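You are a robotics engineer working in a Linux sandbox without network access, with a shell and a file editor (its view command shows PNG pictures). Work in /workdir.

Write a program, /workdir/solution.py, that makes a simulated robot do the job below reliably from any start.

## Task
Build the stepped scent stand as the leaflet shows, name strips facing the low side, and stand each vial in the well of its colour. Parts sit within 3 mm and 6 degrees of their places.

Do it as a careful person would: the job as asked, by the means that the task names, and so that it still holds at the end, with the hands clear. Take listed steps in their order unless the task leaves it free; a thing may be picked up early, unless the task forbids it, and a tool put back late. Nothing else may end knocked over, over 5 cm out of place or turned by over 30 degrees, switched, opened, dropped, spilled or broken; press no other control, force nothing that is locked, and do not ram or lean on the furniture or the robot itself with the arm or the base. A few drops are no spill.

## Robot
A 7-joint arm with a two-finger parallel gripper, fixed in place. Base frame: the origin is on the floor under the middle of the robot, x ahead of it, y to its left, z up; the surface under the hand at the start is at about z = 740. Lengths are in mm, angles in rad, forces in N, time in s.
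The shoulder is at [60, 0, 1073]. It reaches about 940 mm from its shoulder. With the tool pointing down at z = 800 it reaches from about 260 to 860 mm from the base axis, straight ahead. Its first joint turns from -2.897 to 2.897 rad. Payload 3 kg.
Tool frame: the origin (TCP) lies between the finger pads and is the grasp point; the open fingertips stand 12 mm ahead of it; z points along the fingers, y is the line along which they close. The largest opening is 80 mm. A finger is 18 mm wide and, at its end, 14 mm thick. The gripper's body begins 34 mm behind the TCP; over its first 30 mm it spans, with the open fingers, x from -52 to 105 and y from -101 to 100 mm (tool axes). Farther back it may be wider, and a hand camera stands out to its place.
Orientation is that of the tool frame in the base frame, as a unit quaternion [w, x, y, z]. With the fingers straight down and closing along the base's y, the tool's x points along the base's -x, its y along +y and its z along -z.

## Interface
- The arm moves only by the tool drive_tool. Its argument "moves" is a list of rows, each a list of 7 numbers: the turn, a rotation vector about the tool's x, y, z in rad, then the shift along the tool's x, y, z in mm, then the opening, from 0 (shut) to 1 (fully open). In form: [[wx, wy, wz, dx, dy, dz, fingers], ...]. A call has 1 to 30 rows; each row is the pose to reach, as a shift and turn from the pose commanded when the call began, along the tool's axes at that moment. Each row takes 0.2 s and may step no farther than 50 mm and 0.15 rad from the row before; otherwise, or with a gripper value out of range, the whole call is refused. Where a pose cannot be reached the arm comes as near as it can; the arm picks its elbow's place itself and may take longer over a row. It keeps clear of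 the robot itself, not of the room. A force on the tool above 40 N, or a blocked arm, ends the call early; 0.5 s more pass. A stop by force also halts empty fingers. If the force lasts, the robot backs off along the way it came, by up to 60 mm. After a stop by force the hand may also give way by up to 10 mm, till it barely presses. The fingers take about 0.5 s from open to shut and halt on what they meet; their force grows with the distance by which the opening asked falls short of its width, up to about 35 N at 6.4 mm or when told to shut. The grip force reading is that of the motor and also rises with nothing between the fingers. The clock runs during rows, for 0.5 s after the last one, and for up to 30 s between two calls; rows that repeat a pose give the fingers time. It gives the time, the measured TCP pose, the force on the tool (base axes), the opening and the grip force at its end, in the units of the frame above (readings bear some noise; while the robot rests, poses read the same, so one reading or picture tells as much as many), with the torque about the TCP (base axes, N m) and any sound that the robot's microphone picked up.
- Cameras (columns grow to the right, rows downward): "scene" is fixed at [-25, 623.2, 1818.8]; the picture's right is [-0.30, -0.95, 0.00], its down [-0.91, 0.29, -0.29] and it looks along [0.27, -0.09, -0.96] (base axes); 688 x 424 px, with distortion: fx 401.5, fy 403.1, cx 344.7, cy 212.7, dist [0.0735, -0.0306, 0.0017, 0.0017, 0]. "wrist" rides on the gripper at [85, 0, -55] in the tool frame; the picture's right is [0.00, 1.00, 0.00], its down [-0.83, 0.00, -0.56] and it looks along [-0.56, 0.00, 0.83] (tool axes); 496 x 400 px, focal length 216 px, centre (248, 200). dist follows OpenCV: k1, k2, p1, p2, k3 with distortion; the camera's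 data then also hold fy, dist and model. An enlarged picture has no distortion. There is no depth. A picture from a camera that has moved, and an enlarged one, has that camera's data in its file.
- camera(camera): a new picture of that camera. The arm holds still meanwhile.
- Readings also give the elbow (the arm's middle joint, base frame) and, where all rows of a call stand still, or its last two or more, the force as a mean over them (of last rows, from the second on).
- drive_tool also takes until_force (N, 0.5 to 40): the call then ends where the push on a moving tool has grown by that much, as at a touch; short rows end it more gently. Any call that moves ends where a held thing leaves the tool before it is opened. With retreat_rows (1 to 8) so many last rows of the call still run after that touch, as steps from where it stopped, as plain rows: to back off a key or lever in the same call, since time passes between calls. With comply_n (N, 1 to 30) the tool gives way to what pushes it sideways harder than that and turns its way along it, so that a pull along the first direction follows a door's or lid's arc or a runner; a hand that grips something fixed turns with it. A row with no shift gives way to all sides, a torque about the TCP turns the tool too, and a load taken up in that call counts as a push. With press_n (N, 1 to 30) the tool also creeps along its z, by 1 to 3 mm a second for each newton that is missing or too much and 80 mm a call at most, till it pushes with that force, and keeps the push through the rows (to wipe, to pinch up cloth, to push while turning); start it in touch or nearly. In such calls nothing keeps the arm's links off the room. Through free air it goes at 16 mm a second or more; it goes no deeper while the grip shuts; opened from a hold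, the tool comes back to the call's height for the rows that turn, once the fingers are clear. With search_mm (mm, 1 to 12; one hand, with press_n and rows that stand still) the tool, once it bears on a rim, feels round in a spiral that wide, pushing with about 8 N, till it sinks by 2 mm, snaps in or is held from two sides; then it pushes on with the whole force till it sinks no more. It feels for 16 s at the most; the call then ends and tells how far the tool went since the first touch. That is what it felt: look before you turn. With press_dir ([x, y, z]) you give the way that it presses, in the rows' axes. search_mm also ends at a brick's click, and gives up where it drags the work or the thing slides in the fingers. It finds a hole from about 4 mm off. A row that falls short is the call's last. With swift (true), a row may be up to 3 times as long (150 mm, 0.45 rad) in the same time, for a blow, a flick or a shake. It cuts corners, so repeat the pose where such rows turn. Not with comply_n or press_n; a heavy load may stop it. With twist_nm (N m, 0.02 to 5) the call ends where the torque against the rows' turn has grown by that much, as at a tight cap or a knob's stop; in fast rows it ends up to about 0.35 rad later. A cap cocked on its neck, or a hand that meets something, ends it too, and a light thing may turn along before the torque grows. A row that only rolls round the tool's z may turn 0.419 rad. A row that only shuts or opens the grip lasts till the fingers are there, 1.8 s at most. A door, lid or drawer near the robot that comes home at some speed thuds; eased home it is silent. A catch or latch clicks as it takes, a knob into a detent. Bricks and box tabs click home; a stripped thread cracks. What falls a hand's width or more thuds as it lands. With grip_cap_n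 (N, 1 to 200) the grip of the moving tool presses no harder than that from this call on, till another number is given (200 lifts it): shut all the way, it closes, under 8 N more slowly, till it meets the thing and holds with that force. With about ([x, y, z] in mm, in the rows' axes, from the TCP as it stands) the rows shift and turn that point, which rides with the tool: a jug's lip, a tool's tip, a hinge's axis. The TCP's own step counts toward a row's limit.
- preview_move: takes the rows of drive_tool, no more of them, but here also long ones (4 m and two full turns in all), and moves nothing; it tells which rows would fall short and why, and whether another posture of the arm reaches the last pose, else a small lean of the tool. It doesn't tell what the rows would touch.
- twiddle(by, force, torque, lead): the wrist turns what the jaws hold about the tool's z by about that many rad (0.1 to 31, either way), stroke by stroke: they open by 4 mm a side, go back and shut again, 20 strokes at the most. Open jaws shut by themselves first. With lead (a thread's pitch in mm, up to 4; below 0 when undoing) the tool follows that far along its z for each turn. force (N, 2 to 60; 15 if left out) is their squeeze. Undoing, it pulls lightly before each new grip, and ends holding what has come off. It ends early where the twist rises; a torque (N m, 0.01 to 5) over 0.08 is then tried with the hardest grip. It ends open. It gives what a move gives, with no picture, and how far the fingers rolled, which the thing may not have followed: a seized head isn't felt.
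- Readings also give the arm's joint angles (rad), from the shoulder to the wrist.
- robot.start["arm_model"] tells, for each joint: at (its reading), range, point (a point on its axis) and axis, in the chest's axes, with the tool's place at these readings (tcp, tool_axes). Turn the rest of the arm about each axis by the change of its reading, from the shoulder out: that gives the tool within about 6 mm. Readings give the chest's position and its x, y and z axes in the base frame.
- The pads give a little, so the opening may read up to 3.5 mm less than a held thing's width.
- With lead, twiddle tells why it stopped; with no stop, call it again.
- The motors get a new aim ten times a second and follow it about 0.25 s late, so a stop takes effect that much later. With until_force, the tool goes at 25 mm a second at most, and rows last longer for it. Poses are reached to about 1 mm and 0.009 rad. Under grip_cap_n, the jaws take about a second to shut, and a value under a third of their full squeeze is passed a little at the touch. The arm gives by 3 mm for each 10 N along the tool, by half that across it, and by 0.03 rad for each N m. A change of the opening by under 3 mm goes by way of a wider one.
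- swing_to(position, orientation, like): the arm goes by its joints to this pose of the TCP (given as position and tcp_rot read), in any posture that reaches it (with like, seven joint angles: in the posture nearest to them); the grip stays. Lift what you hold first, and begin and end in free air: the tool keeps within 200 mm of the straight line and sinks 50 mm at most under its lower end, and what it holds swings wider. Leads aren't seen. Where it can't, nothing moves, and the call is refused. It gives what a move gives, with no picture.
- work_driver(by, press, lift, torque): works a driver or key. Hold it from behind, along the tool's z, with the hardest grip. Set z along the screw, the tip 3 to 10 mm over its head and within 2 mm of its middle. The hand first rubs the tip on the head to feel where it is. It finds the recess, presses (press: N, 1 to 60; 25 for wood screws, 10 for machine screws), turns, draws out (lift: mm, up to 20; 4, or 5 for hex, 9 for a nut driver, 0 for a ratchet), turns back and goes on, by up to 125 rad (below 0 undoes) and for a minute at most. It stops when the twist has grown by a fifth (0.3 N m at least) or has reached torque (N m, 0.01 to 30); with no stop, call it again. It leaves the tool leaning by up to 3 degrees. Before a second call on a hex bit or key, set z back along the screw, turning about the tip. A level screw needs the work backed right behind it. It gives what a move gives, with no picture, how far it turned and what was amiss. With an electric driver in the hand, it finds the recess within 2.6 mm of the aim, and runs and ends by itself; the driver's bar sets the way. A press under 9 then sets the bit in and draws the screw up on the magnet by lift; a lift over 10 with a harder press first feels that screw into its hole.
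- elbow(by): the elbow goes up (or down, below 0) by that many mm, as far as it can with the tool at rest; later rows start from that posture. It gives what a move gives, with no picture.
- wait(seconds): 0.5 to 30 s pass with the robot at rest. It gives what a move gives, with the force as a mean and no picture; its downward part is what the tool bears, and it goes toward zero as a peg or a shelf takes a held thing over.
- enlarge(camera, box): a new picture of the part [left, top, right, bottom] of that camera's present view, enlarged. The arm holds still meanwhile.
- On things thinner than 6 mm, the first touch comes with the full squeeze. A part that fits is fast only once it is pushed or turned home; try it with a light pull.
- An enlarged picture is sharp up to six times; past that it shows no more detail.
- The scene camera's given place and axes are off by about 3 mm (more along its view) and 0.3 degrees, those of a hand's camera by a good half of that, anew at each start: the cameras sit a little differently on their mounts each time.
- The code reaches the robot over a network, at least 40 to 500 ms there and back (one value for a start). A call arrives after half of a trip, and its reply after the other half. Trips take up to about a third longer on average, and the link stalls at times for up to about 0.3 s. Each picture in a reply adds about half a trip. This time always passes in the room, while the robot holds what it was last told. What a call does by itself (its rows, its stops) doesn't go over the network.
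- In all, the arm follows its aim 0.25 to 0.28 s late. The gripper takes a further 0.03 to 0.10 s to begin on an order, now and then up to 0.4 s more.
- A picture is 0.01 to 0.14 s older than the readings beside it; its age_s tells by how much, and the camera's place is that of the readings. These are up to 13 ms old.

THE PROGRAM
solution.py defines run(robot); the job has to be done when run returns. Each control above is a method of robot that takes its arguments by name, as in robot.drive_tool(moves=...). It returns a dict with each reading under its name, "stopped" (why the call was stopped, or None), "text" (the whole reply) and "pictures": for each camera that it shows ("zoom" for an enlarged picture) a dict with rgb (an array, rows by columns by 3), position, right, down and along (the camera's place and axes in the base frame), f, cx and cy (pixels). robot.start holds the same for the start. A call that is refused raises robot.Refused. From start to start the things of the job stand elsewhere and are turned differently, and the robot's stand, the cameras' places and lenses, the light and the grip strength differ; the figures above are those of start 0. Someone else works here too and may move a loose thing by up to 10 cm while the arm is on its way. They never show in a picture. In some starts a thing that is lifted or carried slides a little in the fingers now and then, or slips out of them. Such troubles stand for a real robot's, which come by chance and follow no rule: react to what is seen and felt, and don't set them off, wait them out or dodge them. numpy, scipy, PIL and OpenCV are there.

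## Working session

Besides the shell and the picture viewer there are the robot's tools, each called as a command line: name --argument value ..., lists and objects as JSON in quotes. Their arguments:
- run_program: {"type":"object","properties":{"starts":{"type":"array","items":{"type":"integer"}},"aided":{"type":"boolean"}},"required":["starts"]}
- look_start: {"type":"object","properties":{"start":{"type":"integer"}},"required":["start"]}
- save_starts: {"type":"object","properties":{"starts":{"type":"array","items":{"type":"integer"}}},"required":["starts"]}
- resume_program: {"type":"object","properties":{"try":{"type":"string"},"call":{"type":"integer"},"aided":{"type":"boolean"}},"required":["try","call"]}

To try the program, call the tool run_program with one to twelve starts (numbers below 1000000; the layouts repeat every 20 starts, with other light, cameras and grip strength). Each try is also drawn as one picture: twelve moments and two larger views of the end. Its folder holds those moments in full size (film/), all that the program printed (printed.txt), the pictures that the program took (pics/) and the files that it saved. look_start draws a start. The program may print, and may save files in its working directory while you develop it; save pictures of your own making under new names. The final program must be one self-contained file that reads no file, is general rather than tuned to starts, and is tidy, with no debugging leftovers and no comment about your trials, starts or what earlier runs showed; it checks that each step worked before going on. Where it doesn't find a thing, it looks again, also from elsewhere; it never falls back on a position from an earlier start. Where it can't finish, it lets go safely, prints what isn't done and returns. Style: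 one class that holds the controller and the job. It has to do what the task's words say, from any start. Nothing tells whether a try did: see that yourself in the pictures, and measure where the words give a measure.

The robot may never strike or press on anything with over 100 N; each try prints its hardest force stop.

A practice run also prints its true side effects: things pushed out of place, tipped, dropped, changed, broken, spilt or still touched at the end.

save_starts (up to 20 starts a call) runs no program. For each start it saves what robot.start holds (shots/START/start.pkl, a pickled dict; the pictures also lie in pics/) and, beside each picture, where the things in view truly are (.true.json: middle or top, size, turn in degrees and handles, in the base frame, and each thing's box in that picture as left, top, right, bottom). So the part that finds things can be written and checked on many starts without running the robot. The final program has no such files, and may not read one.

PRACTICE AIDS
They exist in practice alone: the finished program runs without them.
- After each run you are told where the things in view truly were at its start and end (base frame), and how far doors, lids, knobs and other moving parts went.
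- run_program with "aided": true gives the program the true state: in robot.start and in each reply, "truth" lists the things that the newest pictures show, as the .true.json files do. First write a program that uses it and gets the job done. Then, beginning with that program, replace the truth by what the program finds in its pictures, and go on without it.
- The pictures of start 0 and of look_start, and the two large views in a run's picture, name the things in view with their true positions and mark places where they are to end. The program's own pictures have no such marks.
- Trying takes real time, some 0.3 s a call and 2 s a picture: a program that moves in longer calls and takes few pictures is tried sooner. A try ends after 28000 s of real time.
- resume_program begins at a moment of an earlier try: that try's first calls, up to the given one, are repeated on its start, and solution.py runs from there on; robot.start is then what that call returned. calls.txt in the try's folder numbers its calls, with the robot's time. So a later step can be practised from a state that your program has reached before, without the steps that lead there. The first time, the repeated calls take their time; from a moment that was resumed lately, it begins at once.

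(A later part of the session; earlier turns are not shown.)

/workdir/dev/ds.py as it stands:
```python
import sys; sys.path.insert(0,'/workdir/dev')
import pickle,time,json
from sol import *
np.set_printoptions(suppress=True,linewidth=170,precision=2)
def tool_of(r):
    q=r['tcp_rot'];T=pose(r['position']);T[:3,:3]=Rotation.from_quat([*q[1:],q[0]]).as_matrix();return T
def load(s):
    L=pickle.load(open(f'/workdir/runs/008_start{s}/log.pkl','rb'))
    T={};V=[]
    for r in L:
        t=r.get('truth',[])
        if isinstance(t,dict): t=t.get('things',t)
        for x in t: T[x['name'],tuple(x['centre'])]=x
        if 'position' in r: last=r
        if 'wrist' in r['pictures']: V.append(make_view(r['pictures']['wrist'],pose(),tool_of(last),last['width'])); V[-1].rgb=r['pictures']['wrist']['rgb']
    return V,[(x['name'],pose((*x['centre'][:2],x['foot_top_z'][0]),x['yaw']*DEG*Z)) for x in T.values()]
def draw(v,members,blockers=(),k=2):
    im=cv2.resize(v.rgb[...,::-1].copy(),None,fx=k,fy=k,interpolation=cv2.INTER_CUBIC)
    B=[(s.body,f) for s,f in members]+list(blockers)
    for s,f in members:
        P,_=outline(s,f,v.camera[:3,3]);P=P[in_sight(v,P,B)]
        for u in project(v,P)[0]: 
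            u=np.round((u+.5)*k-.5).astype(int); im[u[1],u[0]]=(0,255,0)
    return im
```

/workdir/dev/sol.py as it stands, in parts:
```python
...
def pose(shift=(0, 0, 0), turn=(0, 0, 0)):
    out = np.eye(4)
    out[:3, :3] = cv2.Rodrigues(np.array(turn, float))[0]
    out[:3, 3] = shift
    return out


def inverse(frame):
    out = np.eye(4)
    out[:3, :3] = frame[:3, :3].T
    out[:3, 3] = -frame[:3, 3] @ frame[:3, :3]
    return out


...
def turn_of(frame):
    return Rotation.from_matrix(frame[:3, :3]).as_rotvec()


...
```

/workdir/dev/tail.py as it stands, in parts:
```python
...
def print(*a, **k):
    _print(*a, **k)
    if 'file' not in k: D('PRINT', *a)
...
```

```bash
cd /workdir && grep -v "  \. \|ex search\|ex survey" runs/009_start0/dbg.txt | cut -c1-150 | sed 's/  */ /g' | head -120
```

```text
22 SURVEY lost set() mount [ 0.1 -0.8 -0.8] [-0.1 -0. 0.1] floor 739.62
22 TAKE second cheek cost 1.6 [ 0. 50. 91.] tilt 0 0 open 33
24 ex look rack [591.9 445.6 739.6] 0.87 83 paint 1.00/13 [-0. -0.8 -0. ] [ 0. -0. -0.1]
24 ex look first cheek [571.1 470. 743.6] 0.61 219 paint 1.00/18 [-0.1 0.3 -0. ] [-0. 0. 0.2]
24 ex look second cheek [613.5 422. 743.6] 0.78 159 paint 1.00/15 [0.2 0.5 0. ] [ 0. -0. 0.1]
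24 ex look blue vial [561.9 280.7 739.6] 0.00 0 paint 0.00/0 [0. 0. 0.] [0. 0. 0.]
24 ex look pink vial [635.3 348.9 739.6] 0.54 115 paint 1.00/20 [-0.3 -0.8 0. ] [ 0. 0. -0.]
24 ex look green vial [625.2 282.8 739.6] 0.00 0 paint 0.00/0 [0. 0. 0.] [0. 0. 0.]
24 ex look yellow vial [723.9 375. 739.6] 0.62 120 paint 0.64/22 [ 0.2 -0.5 0. ] [0. 0. 0.]
31 settled 7 [1.3 0.6 1.1] [ 0.1 -0.1 -0. ]
32 ex look rack [591.9 445.9 739.6] 0.89 81 paint 1.00/13 [-0.1 0.3 -0. ] [-0. -0. 0.]
32 ex look first cheek [571. 470.3 743.6] 0.62 221 paint 1.00/18 [-0. 0. 0.] [-0. 0. 0.1]
32 ex look second cheek [613.5 422.4 743.6] 0.78 151 paint 1.00/13 [0.1 0.1 0. ] [-0. 0. 0.]
32 ex look blue vial [561.9 280.7 739.6] 0.00 0 paint 0.00/0 [0. 0. 0.] [0. 0. 0.]
32 ex look pink vial [635.3 349.2 739.6] 0.51 120 paint 1.00/20 [0. 0.3 0. ] [ 0. 0. -0.]
32 ex look green vial [625.2 282.8 739.6] 0.00 0 paint 0.00/0 [0. 0. 0.] [0. 0. 0.]
32 ex look yellow vial [723.9 375.3 739.6] 0.64 125 paint 0.64/22 [0. 0.3 0. ] [0. 0. 0.]
35 settled 3 [ 0.2 -0.2 -0. ] [ 0.1 -0.1 -0.2]
36 lowered False over -0.1 [ -0.1 0.9 -25.1] [-0. 0.1 0.1] [0.2 0.3 0. ]
39 PUT second cheek base
42 fit look 0.73 120 [ 1.2 0.3 -0.1] [0.1 0.3 0.1]
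42 ex look base [425.4 536.2 739.6] 0.74 154 paint 1.00/18 [ 0.3 -0.8 -0. ] [-0. 0. 0.1]
42 ex look top note shelf [309.1 661.9 739.6] 0.69 242 paint 1.00/12 [-0.2 -0.5 -0. ] [-0. -0. -0.]
42 ex look black vial [242. 491.6 739.6] 0.54 96 paint 1.00/22 [-0.7 -0.7 0. ] [ 0. -0. 0.]
42 ex look red vial [422. 316.5 739.6] 0.00 0 paint 0.00/0 [0. 0. 0.] [0. 0. 0.]
42 ex look orange vial [367.4 361.5 739.6] 0.61 65 paint 0.82/11 [-0.7 -0.7 0. ] [ 0. -0. -0.]
44 fit look 0.77 117 [ 0.1 -0.3 -0. ] [-0.1 -0. -0. ]
44 ex look base [425.6 536.2 739.6] 0.81 122 paint 1.00/15 [ 0.2 0. -0. ] [-0. -0. -0.1]
44 ex look top note shelf [309.2 662. 739.6] 0.70 232 paint 1.00/8 [ 0. 0.1 -0. ] [-0. 0. -0.]
44 ex look black vial [242. 491.6 739.6] 0.58 115 paint 1.00/22 [ 0. -0. 0.] [ 0. -0. -0.]
44 ex look red vial [422. 316.5 739.6] 0.00 0 paint 0.00/0 [0. 0. 0.] [0. 0. 0.]
44 ex look orange vial [367.3 361.5 739.6] 0.63 54 paint 0.60/5 [-0.1 -0.1 -0. ] [-0. -0. 0.]
50 settled 6 [-0.2 -0.2 0.2] [0.1 0. 0. ]
51 lowered True over 6.8 [ -0.1 0.5 -17.4] [-0.3 -0. -0.1] [ 1.2 1.2 -0.4]
54 ex look base [425.4 536.2 739.6] 0.73 162 paint 1.00/17 [-0.2 -0. -0. ] [-0. 0. 0.1]
54 ex look top note shelf [309.1 661.9 739.6] 0.72 229 paint 1.00/10 [-0.1 -0. -0. ] [-0. 0. 0.]
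54 ex look second cheek [368.5 463.1 749.5] 0.77 160 paint 1.00/14 [-0.4 -0.1 -0. ] [ 0. -0. 0.1]
54 ex look black vial [241.9 491.6 739.6] 0.55 105 paint 1.00/22 [-0.1 0.1 0. ] [-0. -0. -0.]
54 ex look red vial [422. 316.5 739.6] 0.00 0 paint 0.00/0 [0. 0. 0.] [0. 0. 0.]
54 ex look orange vial [367.2 361.5 739.6] 0.62 60 paint 0.71/7 [-0.1 0. 0. ] [-0. -0. 0.]
54 TAKE first cheek cost 0.6 [ 0. 36. 87.] tilt 0 0 open 33
56 ex look base [425. 536.6 739.6] 0.74 117 paint 1.00/9 [-0.4 0.4 -0. ] [-0. 0. -0.1]
56 ex look rack [591.8 445.8 739.6] 0.87 128 paint 1.00/16 [-0.1 -0. -0. ] [0. 0. 0.]
56 ex look first cheek [571.1 470. 743.6] 0.76 172 paint 1.00/19 [ 0.1 -0.3 0. ] [-0. 0. -0.2]
56 ex look blue vial [561.9 280.7 739.6] 0.00 0 paint 0.00/0 [0. 0. 0.] [0. 0. 0.]
56 ex look pink vial [635.4 349. 739.6] 0.62 129 paint 1.00/22 [ 0.1 -0.2 0. ] [ 0. 0. -0.]
56 ex look green vial [625.2 282.1 739.6] 0.78 1 paint 0.00/0 [-0. -0.6 0. ] [-0. 0. -0.]
56 ex look yellow vial [723.9 374.9 739.6] 0.65 125 paint 0.64/22 [-0.1 -0.4 0. ] [ 0. 0. -0.]
63 settled 7 [ 1. 0.5 -0.4] [-0.1 -0. -0.4]
64 ex look base [424.9 536.8 739.6] 0.71 102 paint 1.00/7 [-0.1 0.2 -0. ] [-0. 0. -0.]
64 ex look rack [591.8 446. 739.6] 0.87 129 paint 1.00/16 [-0.1 0.2 -0. ] [ 0. -0. 0.]
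64 ex look first cheek [570.9 470.2 743.6] 0.79 174 paint 1.00/18 [-0.1 -0.1 0. ] [-0. 0. 0.]
64 ex look blue vial [561.9 280.7 739.6] 0.00 0 paint 0.00/0 [0. 0. 0.] [0. 0. 0.]
64 ex look pink vial [635.2 349.5 739.6] 0.65 86 paint 1.00/9 [-0.3 0.4 0. ] [-0. 0. 0.]
64 ex look green vial [625.2 282.8 739.6] 0.00 0 paint 0.00/0 [0. 0. 0.] [0. 0. 0.]
64 ex look yellow vial [724. 375. 739.6] 0.65 113 paint 0.72/18 [0.1 0.1 0. ] [0. 0. 0.]
71 settled 7 [-0.4 0.4 -0.6] [-0.1 0.3 -0.2]
72 lowered False over 1.6 [ 0.3 0.9 -22.8] [0. 0. 0.1] [-1.2 0. 0.2]
75 PUT first cheek base
77 fit look 0.64 134 [ 0.7 -0.1 0.1] [ 0. 0.1 -0.1]
77 ex look leaflet [593.1 757.3 739.6] 0.73 72 paint 1.00/12 [-0.4 -0.2 0. ] [ 0. -0. -0.3]
77 ex look base [425. 536.1 739.6] 0.77 111 paint 1.00/15 [ 0.1 -0.7 -0. ] [ 0. -0. 0.]
77 ex look top note shelf [308.9 661.8 739.6] 0.66 206 paint 1.00/11 [-0.2 -0.2 -0. ] [-0. -0. 0.1]
77 ex look second cheek [368.4 463.2 749.5] 0.69 88 paint 1.00/12 [ 0.3 0.1 -0. ] [0. 0. 0.4]
79 fit look 0.70 133 [-0.2 -0.1 -0.3] [ 0.1 -0. -0.1]
79 ex look leaflet [593.3 757.3 739.6] 0.83 55 paint 1.00/11 [ 0.3 0. -0. ] [ 0. -0. -0.1]
79 ex look base [425.4 536.1 739.6] 0.76 115 paint 1.00/14 [ 0.4 -0.1 -0. ] [ 0. -0. -0.1]
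79 ex look top note shelf [309.2 662.1 739.6] 0.68 160 paint 1.00/8 [ 0.3 0.3 -0. ] [-0. -0. 0.]
79 ex look second cheek [368.7 463.3 749.5] 0.73 18 paint 1.00/1 [-0.1 0.2 0. ] [-0. -0. -0.]
81 settled 2 [0.2 0.3 1.9] [ 0. -0. -0.1]
82 lowered True over 7.2 [ -0.4 0.3 -18.7] [0. 0. 0.] [-0.3 -0.2 0.7]
85 ex look leaflet [593.1 757.5 739.6] 0.73 71 paint 1.00/12 [-0.2 0.2 0. ] [ 0. -0. 0.]
85 ex look base [425. 536.1 739.6] 0.73 145 paint 1.00/15 [-0.4 0. -0. ] [ 0. -0. 0.2]
85 ex look top note shelf [308.9 662. 739.6] 0.67 193 paint 1.00/11 [-0.3 -0.1 -0. ] [-0. -0. 0.]
85 ex look first cheek [480.9 609.5 749.9] 0.72 178 paint 1.00/20 [ 0.1 -0.2 -0. ] [-0. 0. -0.2]
85 ex look second cheek [368.5 463.3 749.5] 0.74 35 paint 1.00/8 [-0.1 0.3 -0. ] [ 0. 0. -0.]
85 TAKE base note shelf cost 0.0 [ 0. 0. 14.] tilt 0 0 open 68
87 ex look base note shelf [175.8 742.7 739.6] 0.76 337 paint 1.00/12 [0.4 0.4 0. ] [ 0. -0. 0.]
87 ex look heart note shelf [ 45. 799.7 739.6] 0.77 280 paint 1.00/16 [0.1 0. 0. ] [ 0. -0. -0.]
87 ex look top note shelf [309.8 662.1 739.6] 0.78 327 paint 1.00/17 [0.9 0.1 0. ] [ 0. 0. -0.]
94 settled 7 [-0. -0.3 -0. ] [ 0.1 0.1 -0.1]
95 ex look base note shelf [175.5 742.5 739.6] 0.70 338 paint 1.00/10 [-0.3 -0.2 0. ] [ 0. -0. 0.1]
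95 ex look heart note shelf [ 44.6 799.9 739.6] 0.83 118 paint 1.00/10 [-0.4 0.2 0. ] [ 0. -0. -0.1]
95 ex look top note shelf [309.9 662. 739.6] 0.84 83 paint 1.00/9 [ 0.1 -0.1 0. ] [-0. 0. -0.]
102 settled 7 [ 1. -0.2 -1.7] [ 0. 0.2 -0.1]
103 lowered False over -0.2 [ 0.7 -1.1 -23.5] [0. 0. 0.] [ 0.4 -0.6 -0.1]
106 PUT base note shelf base
108 fit look 0.71 243 [-0. -0.1 -0.6] [-0. -0.1 0.1]
108 ex look base [425.8 536.3 739.6] 0.84 64 paint 1.00/9 [0.7 0.2 0. ] [ 0. -0. -0.2]
108 ex look rack [592.4 446.2 739.6] 0.84 133 paint 0.58/19 [ 0.6 0.2 -0. ] [-0. 0. 0.2]
108 ex look top note shelf [309.1 662.5 739.6] 0.74 150 paint 1.00/6 [-0.8 0.6 -0. ] [-0. -0. -0.1]
108 ex look first cheek [481.7 609.2 749.9] 0.77 34 paint 1.00/3 [-0.2 -0.3 0. ] [-0. -0. 0.]
108 ex look second cheek [369.1 463.7 749.5] 0.73 76 paint 1.00/4 [ 0.2 -0.1 0. ] [-0. 0. -0.1]
108 ex look black vial [241.9 491.6 739.6] 0.00 0 paint 0.00/0 [0. 0. 0.] [0. 0. 0.]
108 ex look red vial [422. 316.5 739.6] 0.00 0 paint 0.00/0 [0. 0. 0.] [0. 0. 0.]
108 ex look pink vial [635.2 349.5 739.6] 0.00 0 paint 0.00/0 [0. 0. 0.] [0. 0. 0.]
108 ex look orange vial [367.2 361.5 739.6] 0.00 0 paint 0.00/0 [0. 0. 0.] [0. 0. 0.]
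110 fit look 0.71 241 [-0.2 -0.2 -0.1] [-0. 0. -0.1]
110 ex look base [425.9 536.6 739.6] 0.77 49 paint 1.00/7 [0.1 0.3 0. ] [ 0. -0. 0.1]
110 ex look rack [593. 446.3 739.6] 0.86 99 paint 0.60/15 [ 0.6 0.1 -0. ] [-0. 0. 0.]
110 ex look top note shelf [309.3 663.2 739.6] 0.77 96 paint 1.00/4 [0.2 0.6 0. ] [-0. 0. 0.]
110 ex look first cheek [481.8 610.2 749.9] 0.61 33 paint 1.00/3 [-0.1 0.2 -0. ] [ 0. -0. -0.2]
110 ex look second cheek [369.1 463.8 749.5] 0.87 32 paint 1.00/4 [-0.2 -0.1 0. ] [-0. 0. -0.]
110 ex look black vial [241.9 491.6 739.6] 0.00 0 paint 0.00/0 [0. 0. 0.] [0. 0. 0.]
110 ex look red vial [422. 316.5 739.6] 0.00 0 paint 0.00/0 [0. 0. 0.] [0. 0. 0.]
110 ex look pink vial [635.2 349.5 739.6] 0.00 0 paint 0.00/0 [0. 0. 0.] [0. 0. 0.]
110 ex look orange vial [367.2 361.5 739.6] 0.00 0 paint 0.00/0 [0. 0. 0.] [0. 0. 0.]
115 settled 5 [0. 0.3 0.2] [ 0.1 -0. 0.1]
116 lowered True over 7.7 [ -0.1 -0.6 -16.5] [0. 0. 0.] [ 0.1 -0.5 0.5]
119 ex look base [425.7 536.7 739.6] 0.60 116 paint 1.00/12 [-0.2 0.1 -0. ] [-0. -0. -0.3]
119 ex look rack [592.6 446.4 739.6] 0.85 113 paint 0.59/17 [-0.4 0.1 -0. ] [-0. 0. -0.]
119 ex look base note shelf [465.2 506. 776.3] 0.76 338 paint 1.00/10 [ 0.1 0.2 -0. ] [-0. 0. 0.3]
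119 ex look top note shelf [309.3 662.9 739.6] 0.75 135 paint 1.00/5 [ 0. -0.2 -0. ] [-0. 0. -0.1]
119 ex look first cheek [481.6 609.5 749.9] 0.55 75 paint 1.00/5 [-0.4 -0.2 -0. ] [-0. -0. -0.2]
119 ex look second cheek [369.1 463.4 749.5] 0.61 95 paint 1.00/6 [ 0.3 -0.9 -0. ] [ 0. -0. -0.3]
119 ex look black vial [241.9 491.6 739.6] 0.00 0 paint 0.00/0 [0. 0. 0.] [0. 0. 0.]
119 ex look red vial [422. 316.5 739.6] 0.00 0 paint 0.00/0 [0. 0. 0.] [0. 0. 0.]
119 ex look orange vial [367.2 361.5 739.6] 0.00 0 paint 0.00/0 [0. 0. 0.] [0. 0. 0.]
119 TAKE heart note shelf cost 1.6 [ 0.5 0. 14.5] tilt 10 10 open 68
122 ex look heart note shelf [ 45.2 798.8 739.6] 0.80 356 paint 1.00/12 [ 0.5 -1.1 -0. ] [ 0. 0. -0.]
```

View /workdir/runs/009_start0/film.png

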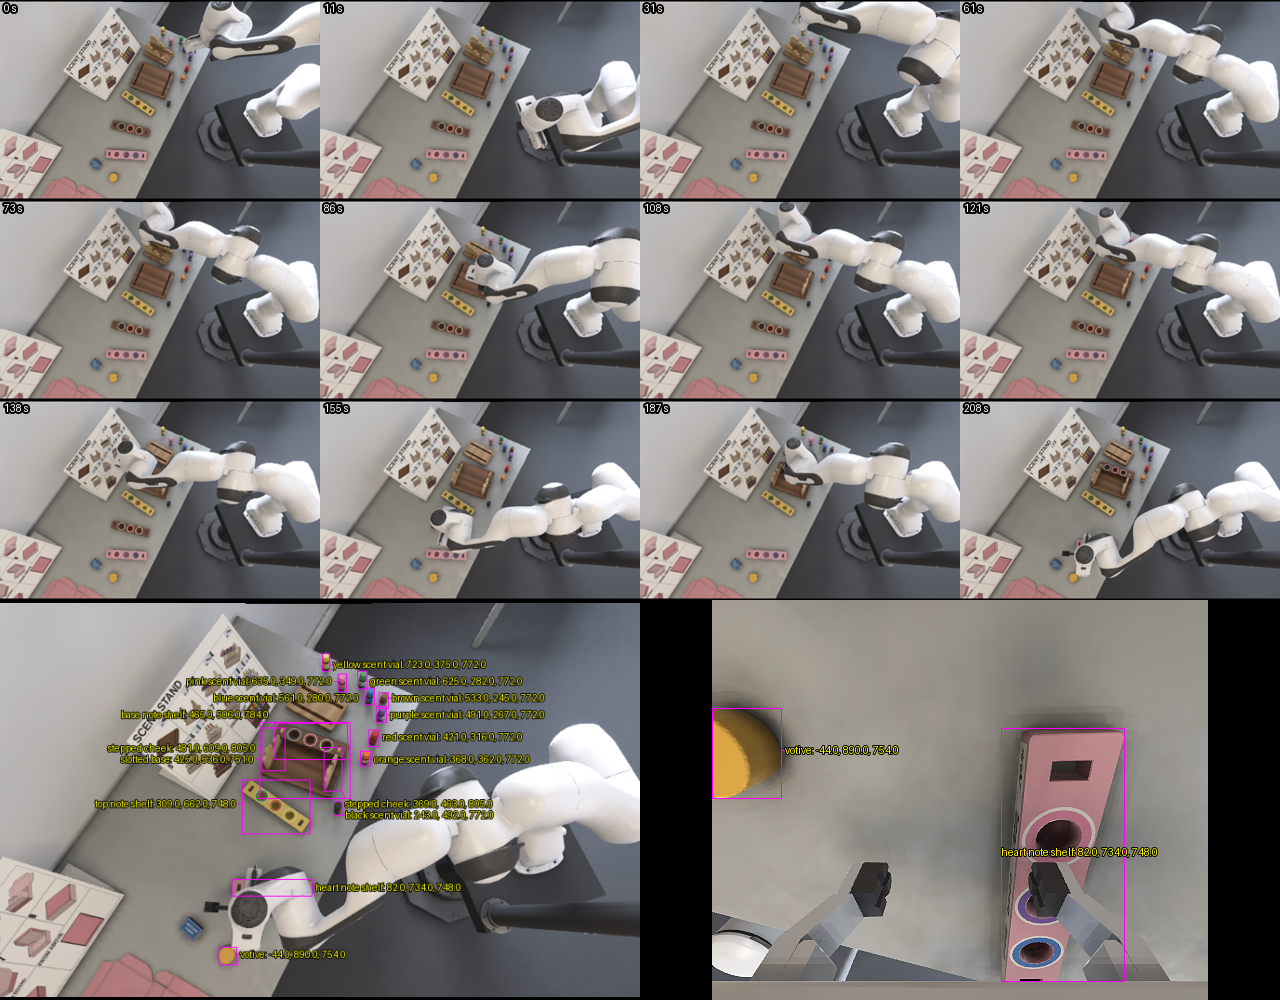

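```bash
cd /workdir && cat > dev/t10.py <<'EOF'
from ds import *
LOG,ST=pickle.load(open(sys.argv[1]+'/log.pkl','rb'))
aim=tool_of(LOG[0][2]);q0=None
for i,(k,kw,r) in enumerate(LOG):
    if k=='drive_tool':
        m=kw['moves'][-1];prev=aim;aim=aim@pose(m[3:6],m[:3]);t=tool_of(r)
        if r['stopped']:aim=t
        q=np.array(r['joint angles'])
        if any(a<=i<=b for a,b in eval(sys.argv[2])): print(i,len(kw['moves']),'cmd',(aim-prev)[:3,3].round(1),'got',(t-t0)[:3,3].round(1),'err',(t-aim)[:3,3].round(1),(turn_of(t@inverse(aim))*1000).round(),'dq',((q-q0)*1000).round().astype(int),r['time'])
        q0=q;t0=t
EOF
python3 dev/t10.py runs/009_start0 "[(23,36),(86,103)]" | sed 's/  */ /g'; tail -1 runs/009_start0/dbg.txt; grep -A3 "^51 " runs/009_start0/dbg.txt | head -3 | cut -c1-400
```

```text
23 16 cmd [ -21.2 268.8 -165.4] got [ -22.1 269.4 -164.9] err [-0.1 -0.4 1.3] [ 2. 1. -1.] dq [ -54 450 358 -433 149 -84 -53] 55.6
25 4 cmd [ 0.1 -0.4 -11. ] got [ 0.6 -0.8 -11.3] err [ 0.4 -0.8 1. ] [ 2. 1. -1.] dq [ -5 14 9 2 3 -19 -3] 57.6
26 1 cmd [-0.4 0.8 -3. ] got [-1. 0.4 -3. ] err [-0.2 -1.1 1. ] [ 4. 1. -1.] dq [ 2 2 3 5 2 -6 0] 58.6
27 1 cmd [ 0.6 0.4 -2. ] got [ 1.1 -0.3 -3.1] err [ 0.3 -1.8 -0.2] [ 6. 2. -2.] dq [-5 7 4 -5 0 -3 0] 59.6
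28 1 cmd [-0.5 0.7 1.1] got [-0.8 1. 2.2] err [ 0. -1.5 0.9] [-3. -3. -4.] dq [ 7 2 -7 -4 -9 3 10] 60.6
29 1 cmd [ 0.3 -0.3 -1.1] got [ 0.4 1.1 -1.1] err [ 0.1 -0.1 0.9] [-1. -3. 4.] dq [ -9 0 8 -3 6 0 -16] 61.6
30 1 cmd [-0.1 -1.4 0. ] got [-0.6 -2. -0.7] err [-0.4 -0.6 0.2] [ 1. -2. 4.] dq [ 3 -5 -1 10 1 -5 6] 62.5
31 1 cmd [0.5 0.6 0.7] got [1.8 1.2 1.8] err [ 0.9 -0. 1.2] [ 3. -3. 3.] dq [ -3 3 1 -10 0 5 3] 63.5
33 2 cmd [-0.4 -0.3 -5.8] got [-2.2 -0.7 -6.2] err [-0.9 -0.4 0.9] [ 2. 1. -1.] dq [ 2 2 4 12 2 -12 -3] 65.2
34 1 cmd [ 0.9 0.4 -2.9] got [ 1.7 0.2 -3.8] err [-0.1 -0.7 -0. ] [ 4. 1. -2.] dq [ -7 10 5 -12 0 -2 1] 66.1
35 1 cmd [-0.8 0.2 -1.1] got [-0.6 0. -1.1] err [ 0.2 -0.9 -0.1] [ 6. 0. -5.] dq [ 22 14 -35 3 37 9 -14] 67.1
36 7 cmd [ 0. 0. -25.] got [ -0.1 0.9 -25.1] err [ 0.1 -0. -0.2] [ 6. 2. -4.] dq [-15 37 26 -12 7 -33 -1] 69.3
86 16 cmd [-276.6 110.1 -54.8] got [-276.3 109.2 -54.8] err [ 2.4 -1.9 0.9] [-0. 0. 8.] dq [ 497 155 -162 -49 214 -19 1760] 146.3
88 7 cmd [ 0.4 0.4 -51. ] got [ -1.7 0.1 -50. ] err [ 0.3 -2.2 1.9] [-0. 0. 7.] dq [-24 79 42 -22 11 -66 0] 148.9
89 1 cmd [-0.3 2.2 -3.9] got [-1.2 1.9 -3.8] err [-0.6 -2.5 2. ] [-1. 2. 5.] dq [ -6 14 1 -19 2 1 14] 149.8
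90 1 cmd [ 0.9 0.3 -2.1] got [ 1.3 -0.2 -2.8] err [-0.2 -3.1 1.2] [-1. 2. 4.] dq [-1 3 4 0 0 -5 -4] 150.8
91 1 cmd [-0.4 0.5 0.7] got [0.4 0.6 1.2] err [ 0.6 -3. 1.7] [-1. 2. 2.] dq [-2 2 -2 -7 -2 5 2] 151.8
92 1 cmd [-0.8 -0.1 -0.5] got [-1.1 0.4 -0.4] err [ 0.3 -2.5 1.8] [-1. 2. 0.] dq [0 0 2 0 0 0 2] 152.8
93 1 cmd [ 0.3 -0.5 -0.1] got [ 0.1 -0.1 -0.2] err [ 0.1 -2.1 1.7] [-1. 2. 7.] dq [ 0 0 2 0 -2 0 -9] 153.9
94 1 cmd [ 0.2 -0.4 0.1] got [ 0.2 -0.7 0.1] err [ 0.1 -2.4 1.6] [1. 3. 5.] dq [ 2 -2 -2 7 2 -3 7] 154.8
96 2 cmd [-0.2 -2.3 -4.3] got [ 0.7 -2.4 -4.3] err [ 1. -2.5 1.7] [2. 1. 6.] dq [ -2 0 5 10 0 -12 -12] 156.5
97 1 cmd [-1. 2.6 -3.7] got [-0.6 3.5 -3.9] err [ 1.3 -1.6 1.5] [2. 1. 3.] dq [ -5 19 2 -26 0 7 15] 157.5
98 1 cmd [-0.4 -1. -1.8] got [-0.5 -1.8 -2. ] err [ 1.2 -2.4 1.2] [2. 1. 1.] dq [ 1 -3 2 10 2 -9 -3] 158.5
99 1 cmd [0.1 0.8 0.2] got [0.4 1.1 1.4] err [ 1.5 -2.2 2.4] [3. 2. 7.] dq [-3 0 1 -7 -4 3 -7] 159.4
100 1 cmd [-0.3 -0.2 -1.2] got [-1. -0.1 -1.6] err [ 0.7 -2. 2. ] [-5. 4. 4.] dq [ -2 9 0 -14 0 16 14] 160.4
101 1 cmd [ 0.7 -0.1 0.4] got [-0.1 0.4 1. ] err [-0.1 -1.5 2.6] [-4. 7. 3.] dq [ 4 -7 0 14 2 -16 -4] 161.3
102 1 cmd [ 0.8 -0.6 -0.6] got [ 1.8 -0.8 -2.3] err [ 0.8 -1.8 0.8] [-3. 10. 2.] dq [ 15 13 -31 -1 36 6 -15] 162.6
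103 6 cmd [ 0. 0. -23.3] got [ 0.7 -1.1 -23.5] err [ 1.5 -2.9 0.6] [-3. 10. 2.] dq [-14 41 19 -21 2 -27 0] 164.6
130 END real 131 cpu 21
51    . drive 13 {'until_force': 5} [328.2, 495.1, 840.6] F [1.2, 1.2, -0.4] w 8.9 q [1.56, 0.46, -0.47, 2.16, 0.36, 0.6, -1.66] t 93.6 stopped in row 11: the force on the tool changed by as much as was asked; the commanded pose now lies on the row's line, as far along as the tool got 
51   lowered True over 6.8 [ -0.1   0.5 -17.4] [-0.3 -0.  -0.1] [ 1.2  1.2 -0.4]
52    . drive 2  [328.3, 495.1, 840.6] F [0.4, 0.5, 0.2] w 20.5 q [1.56, 0.46, -0.47, 2.16, 0.36, 0.6, -1.66] t 94.9  
```

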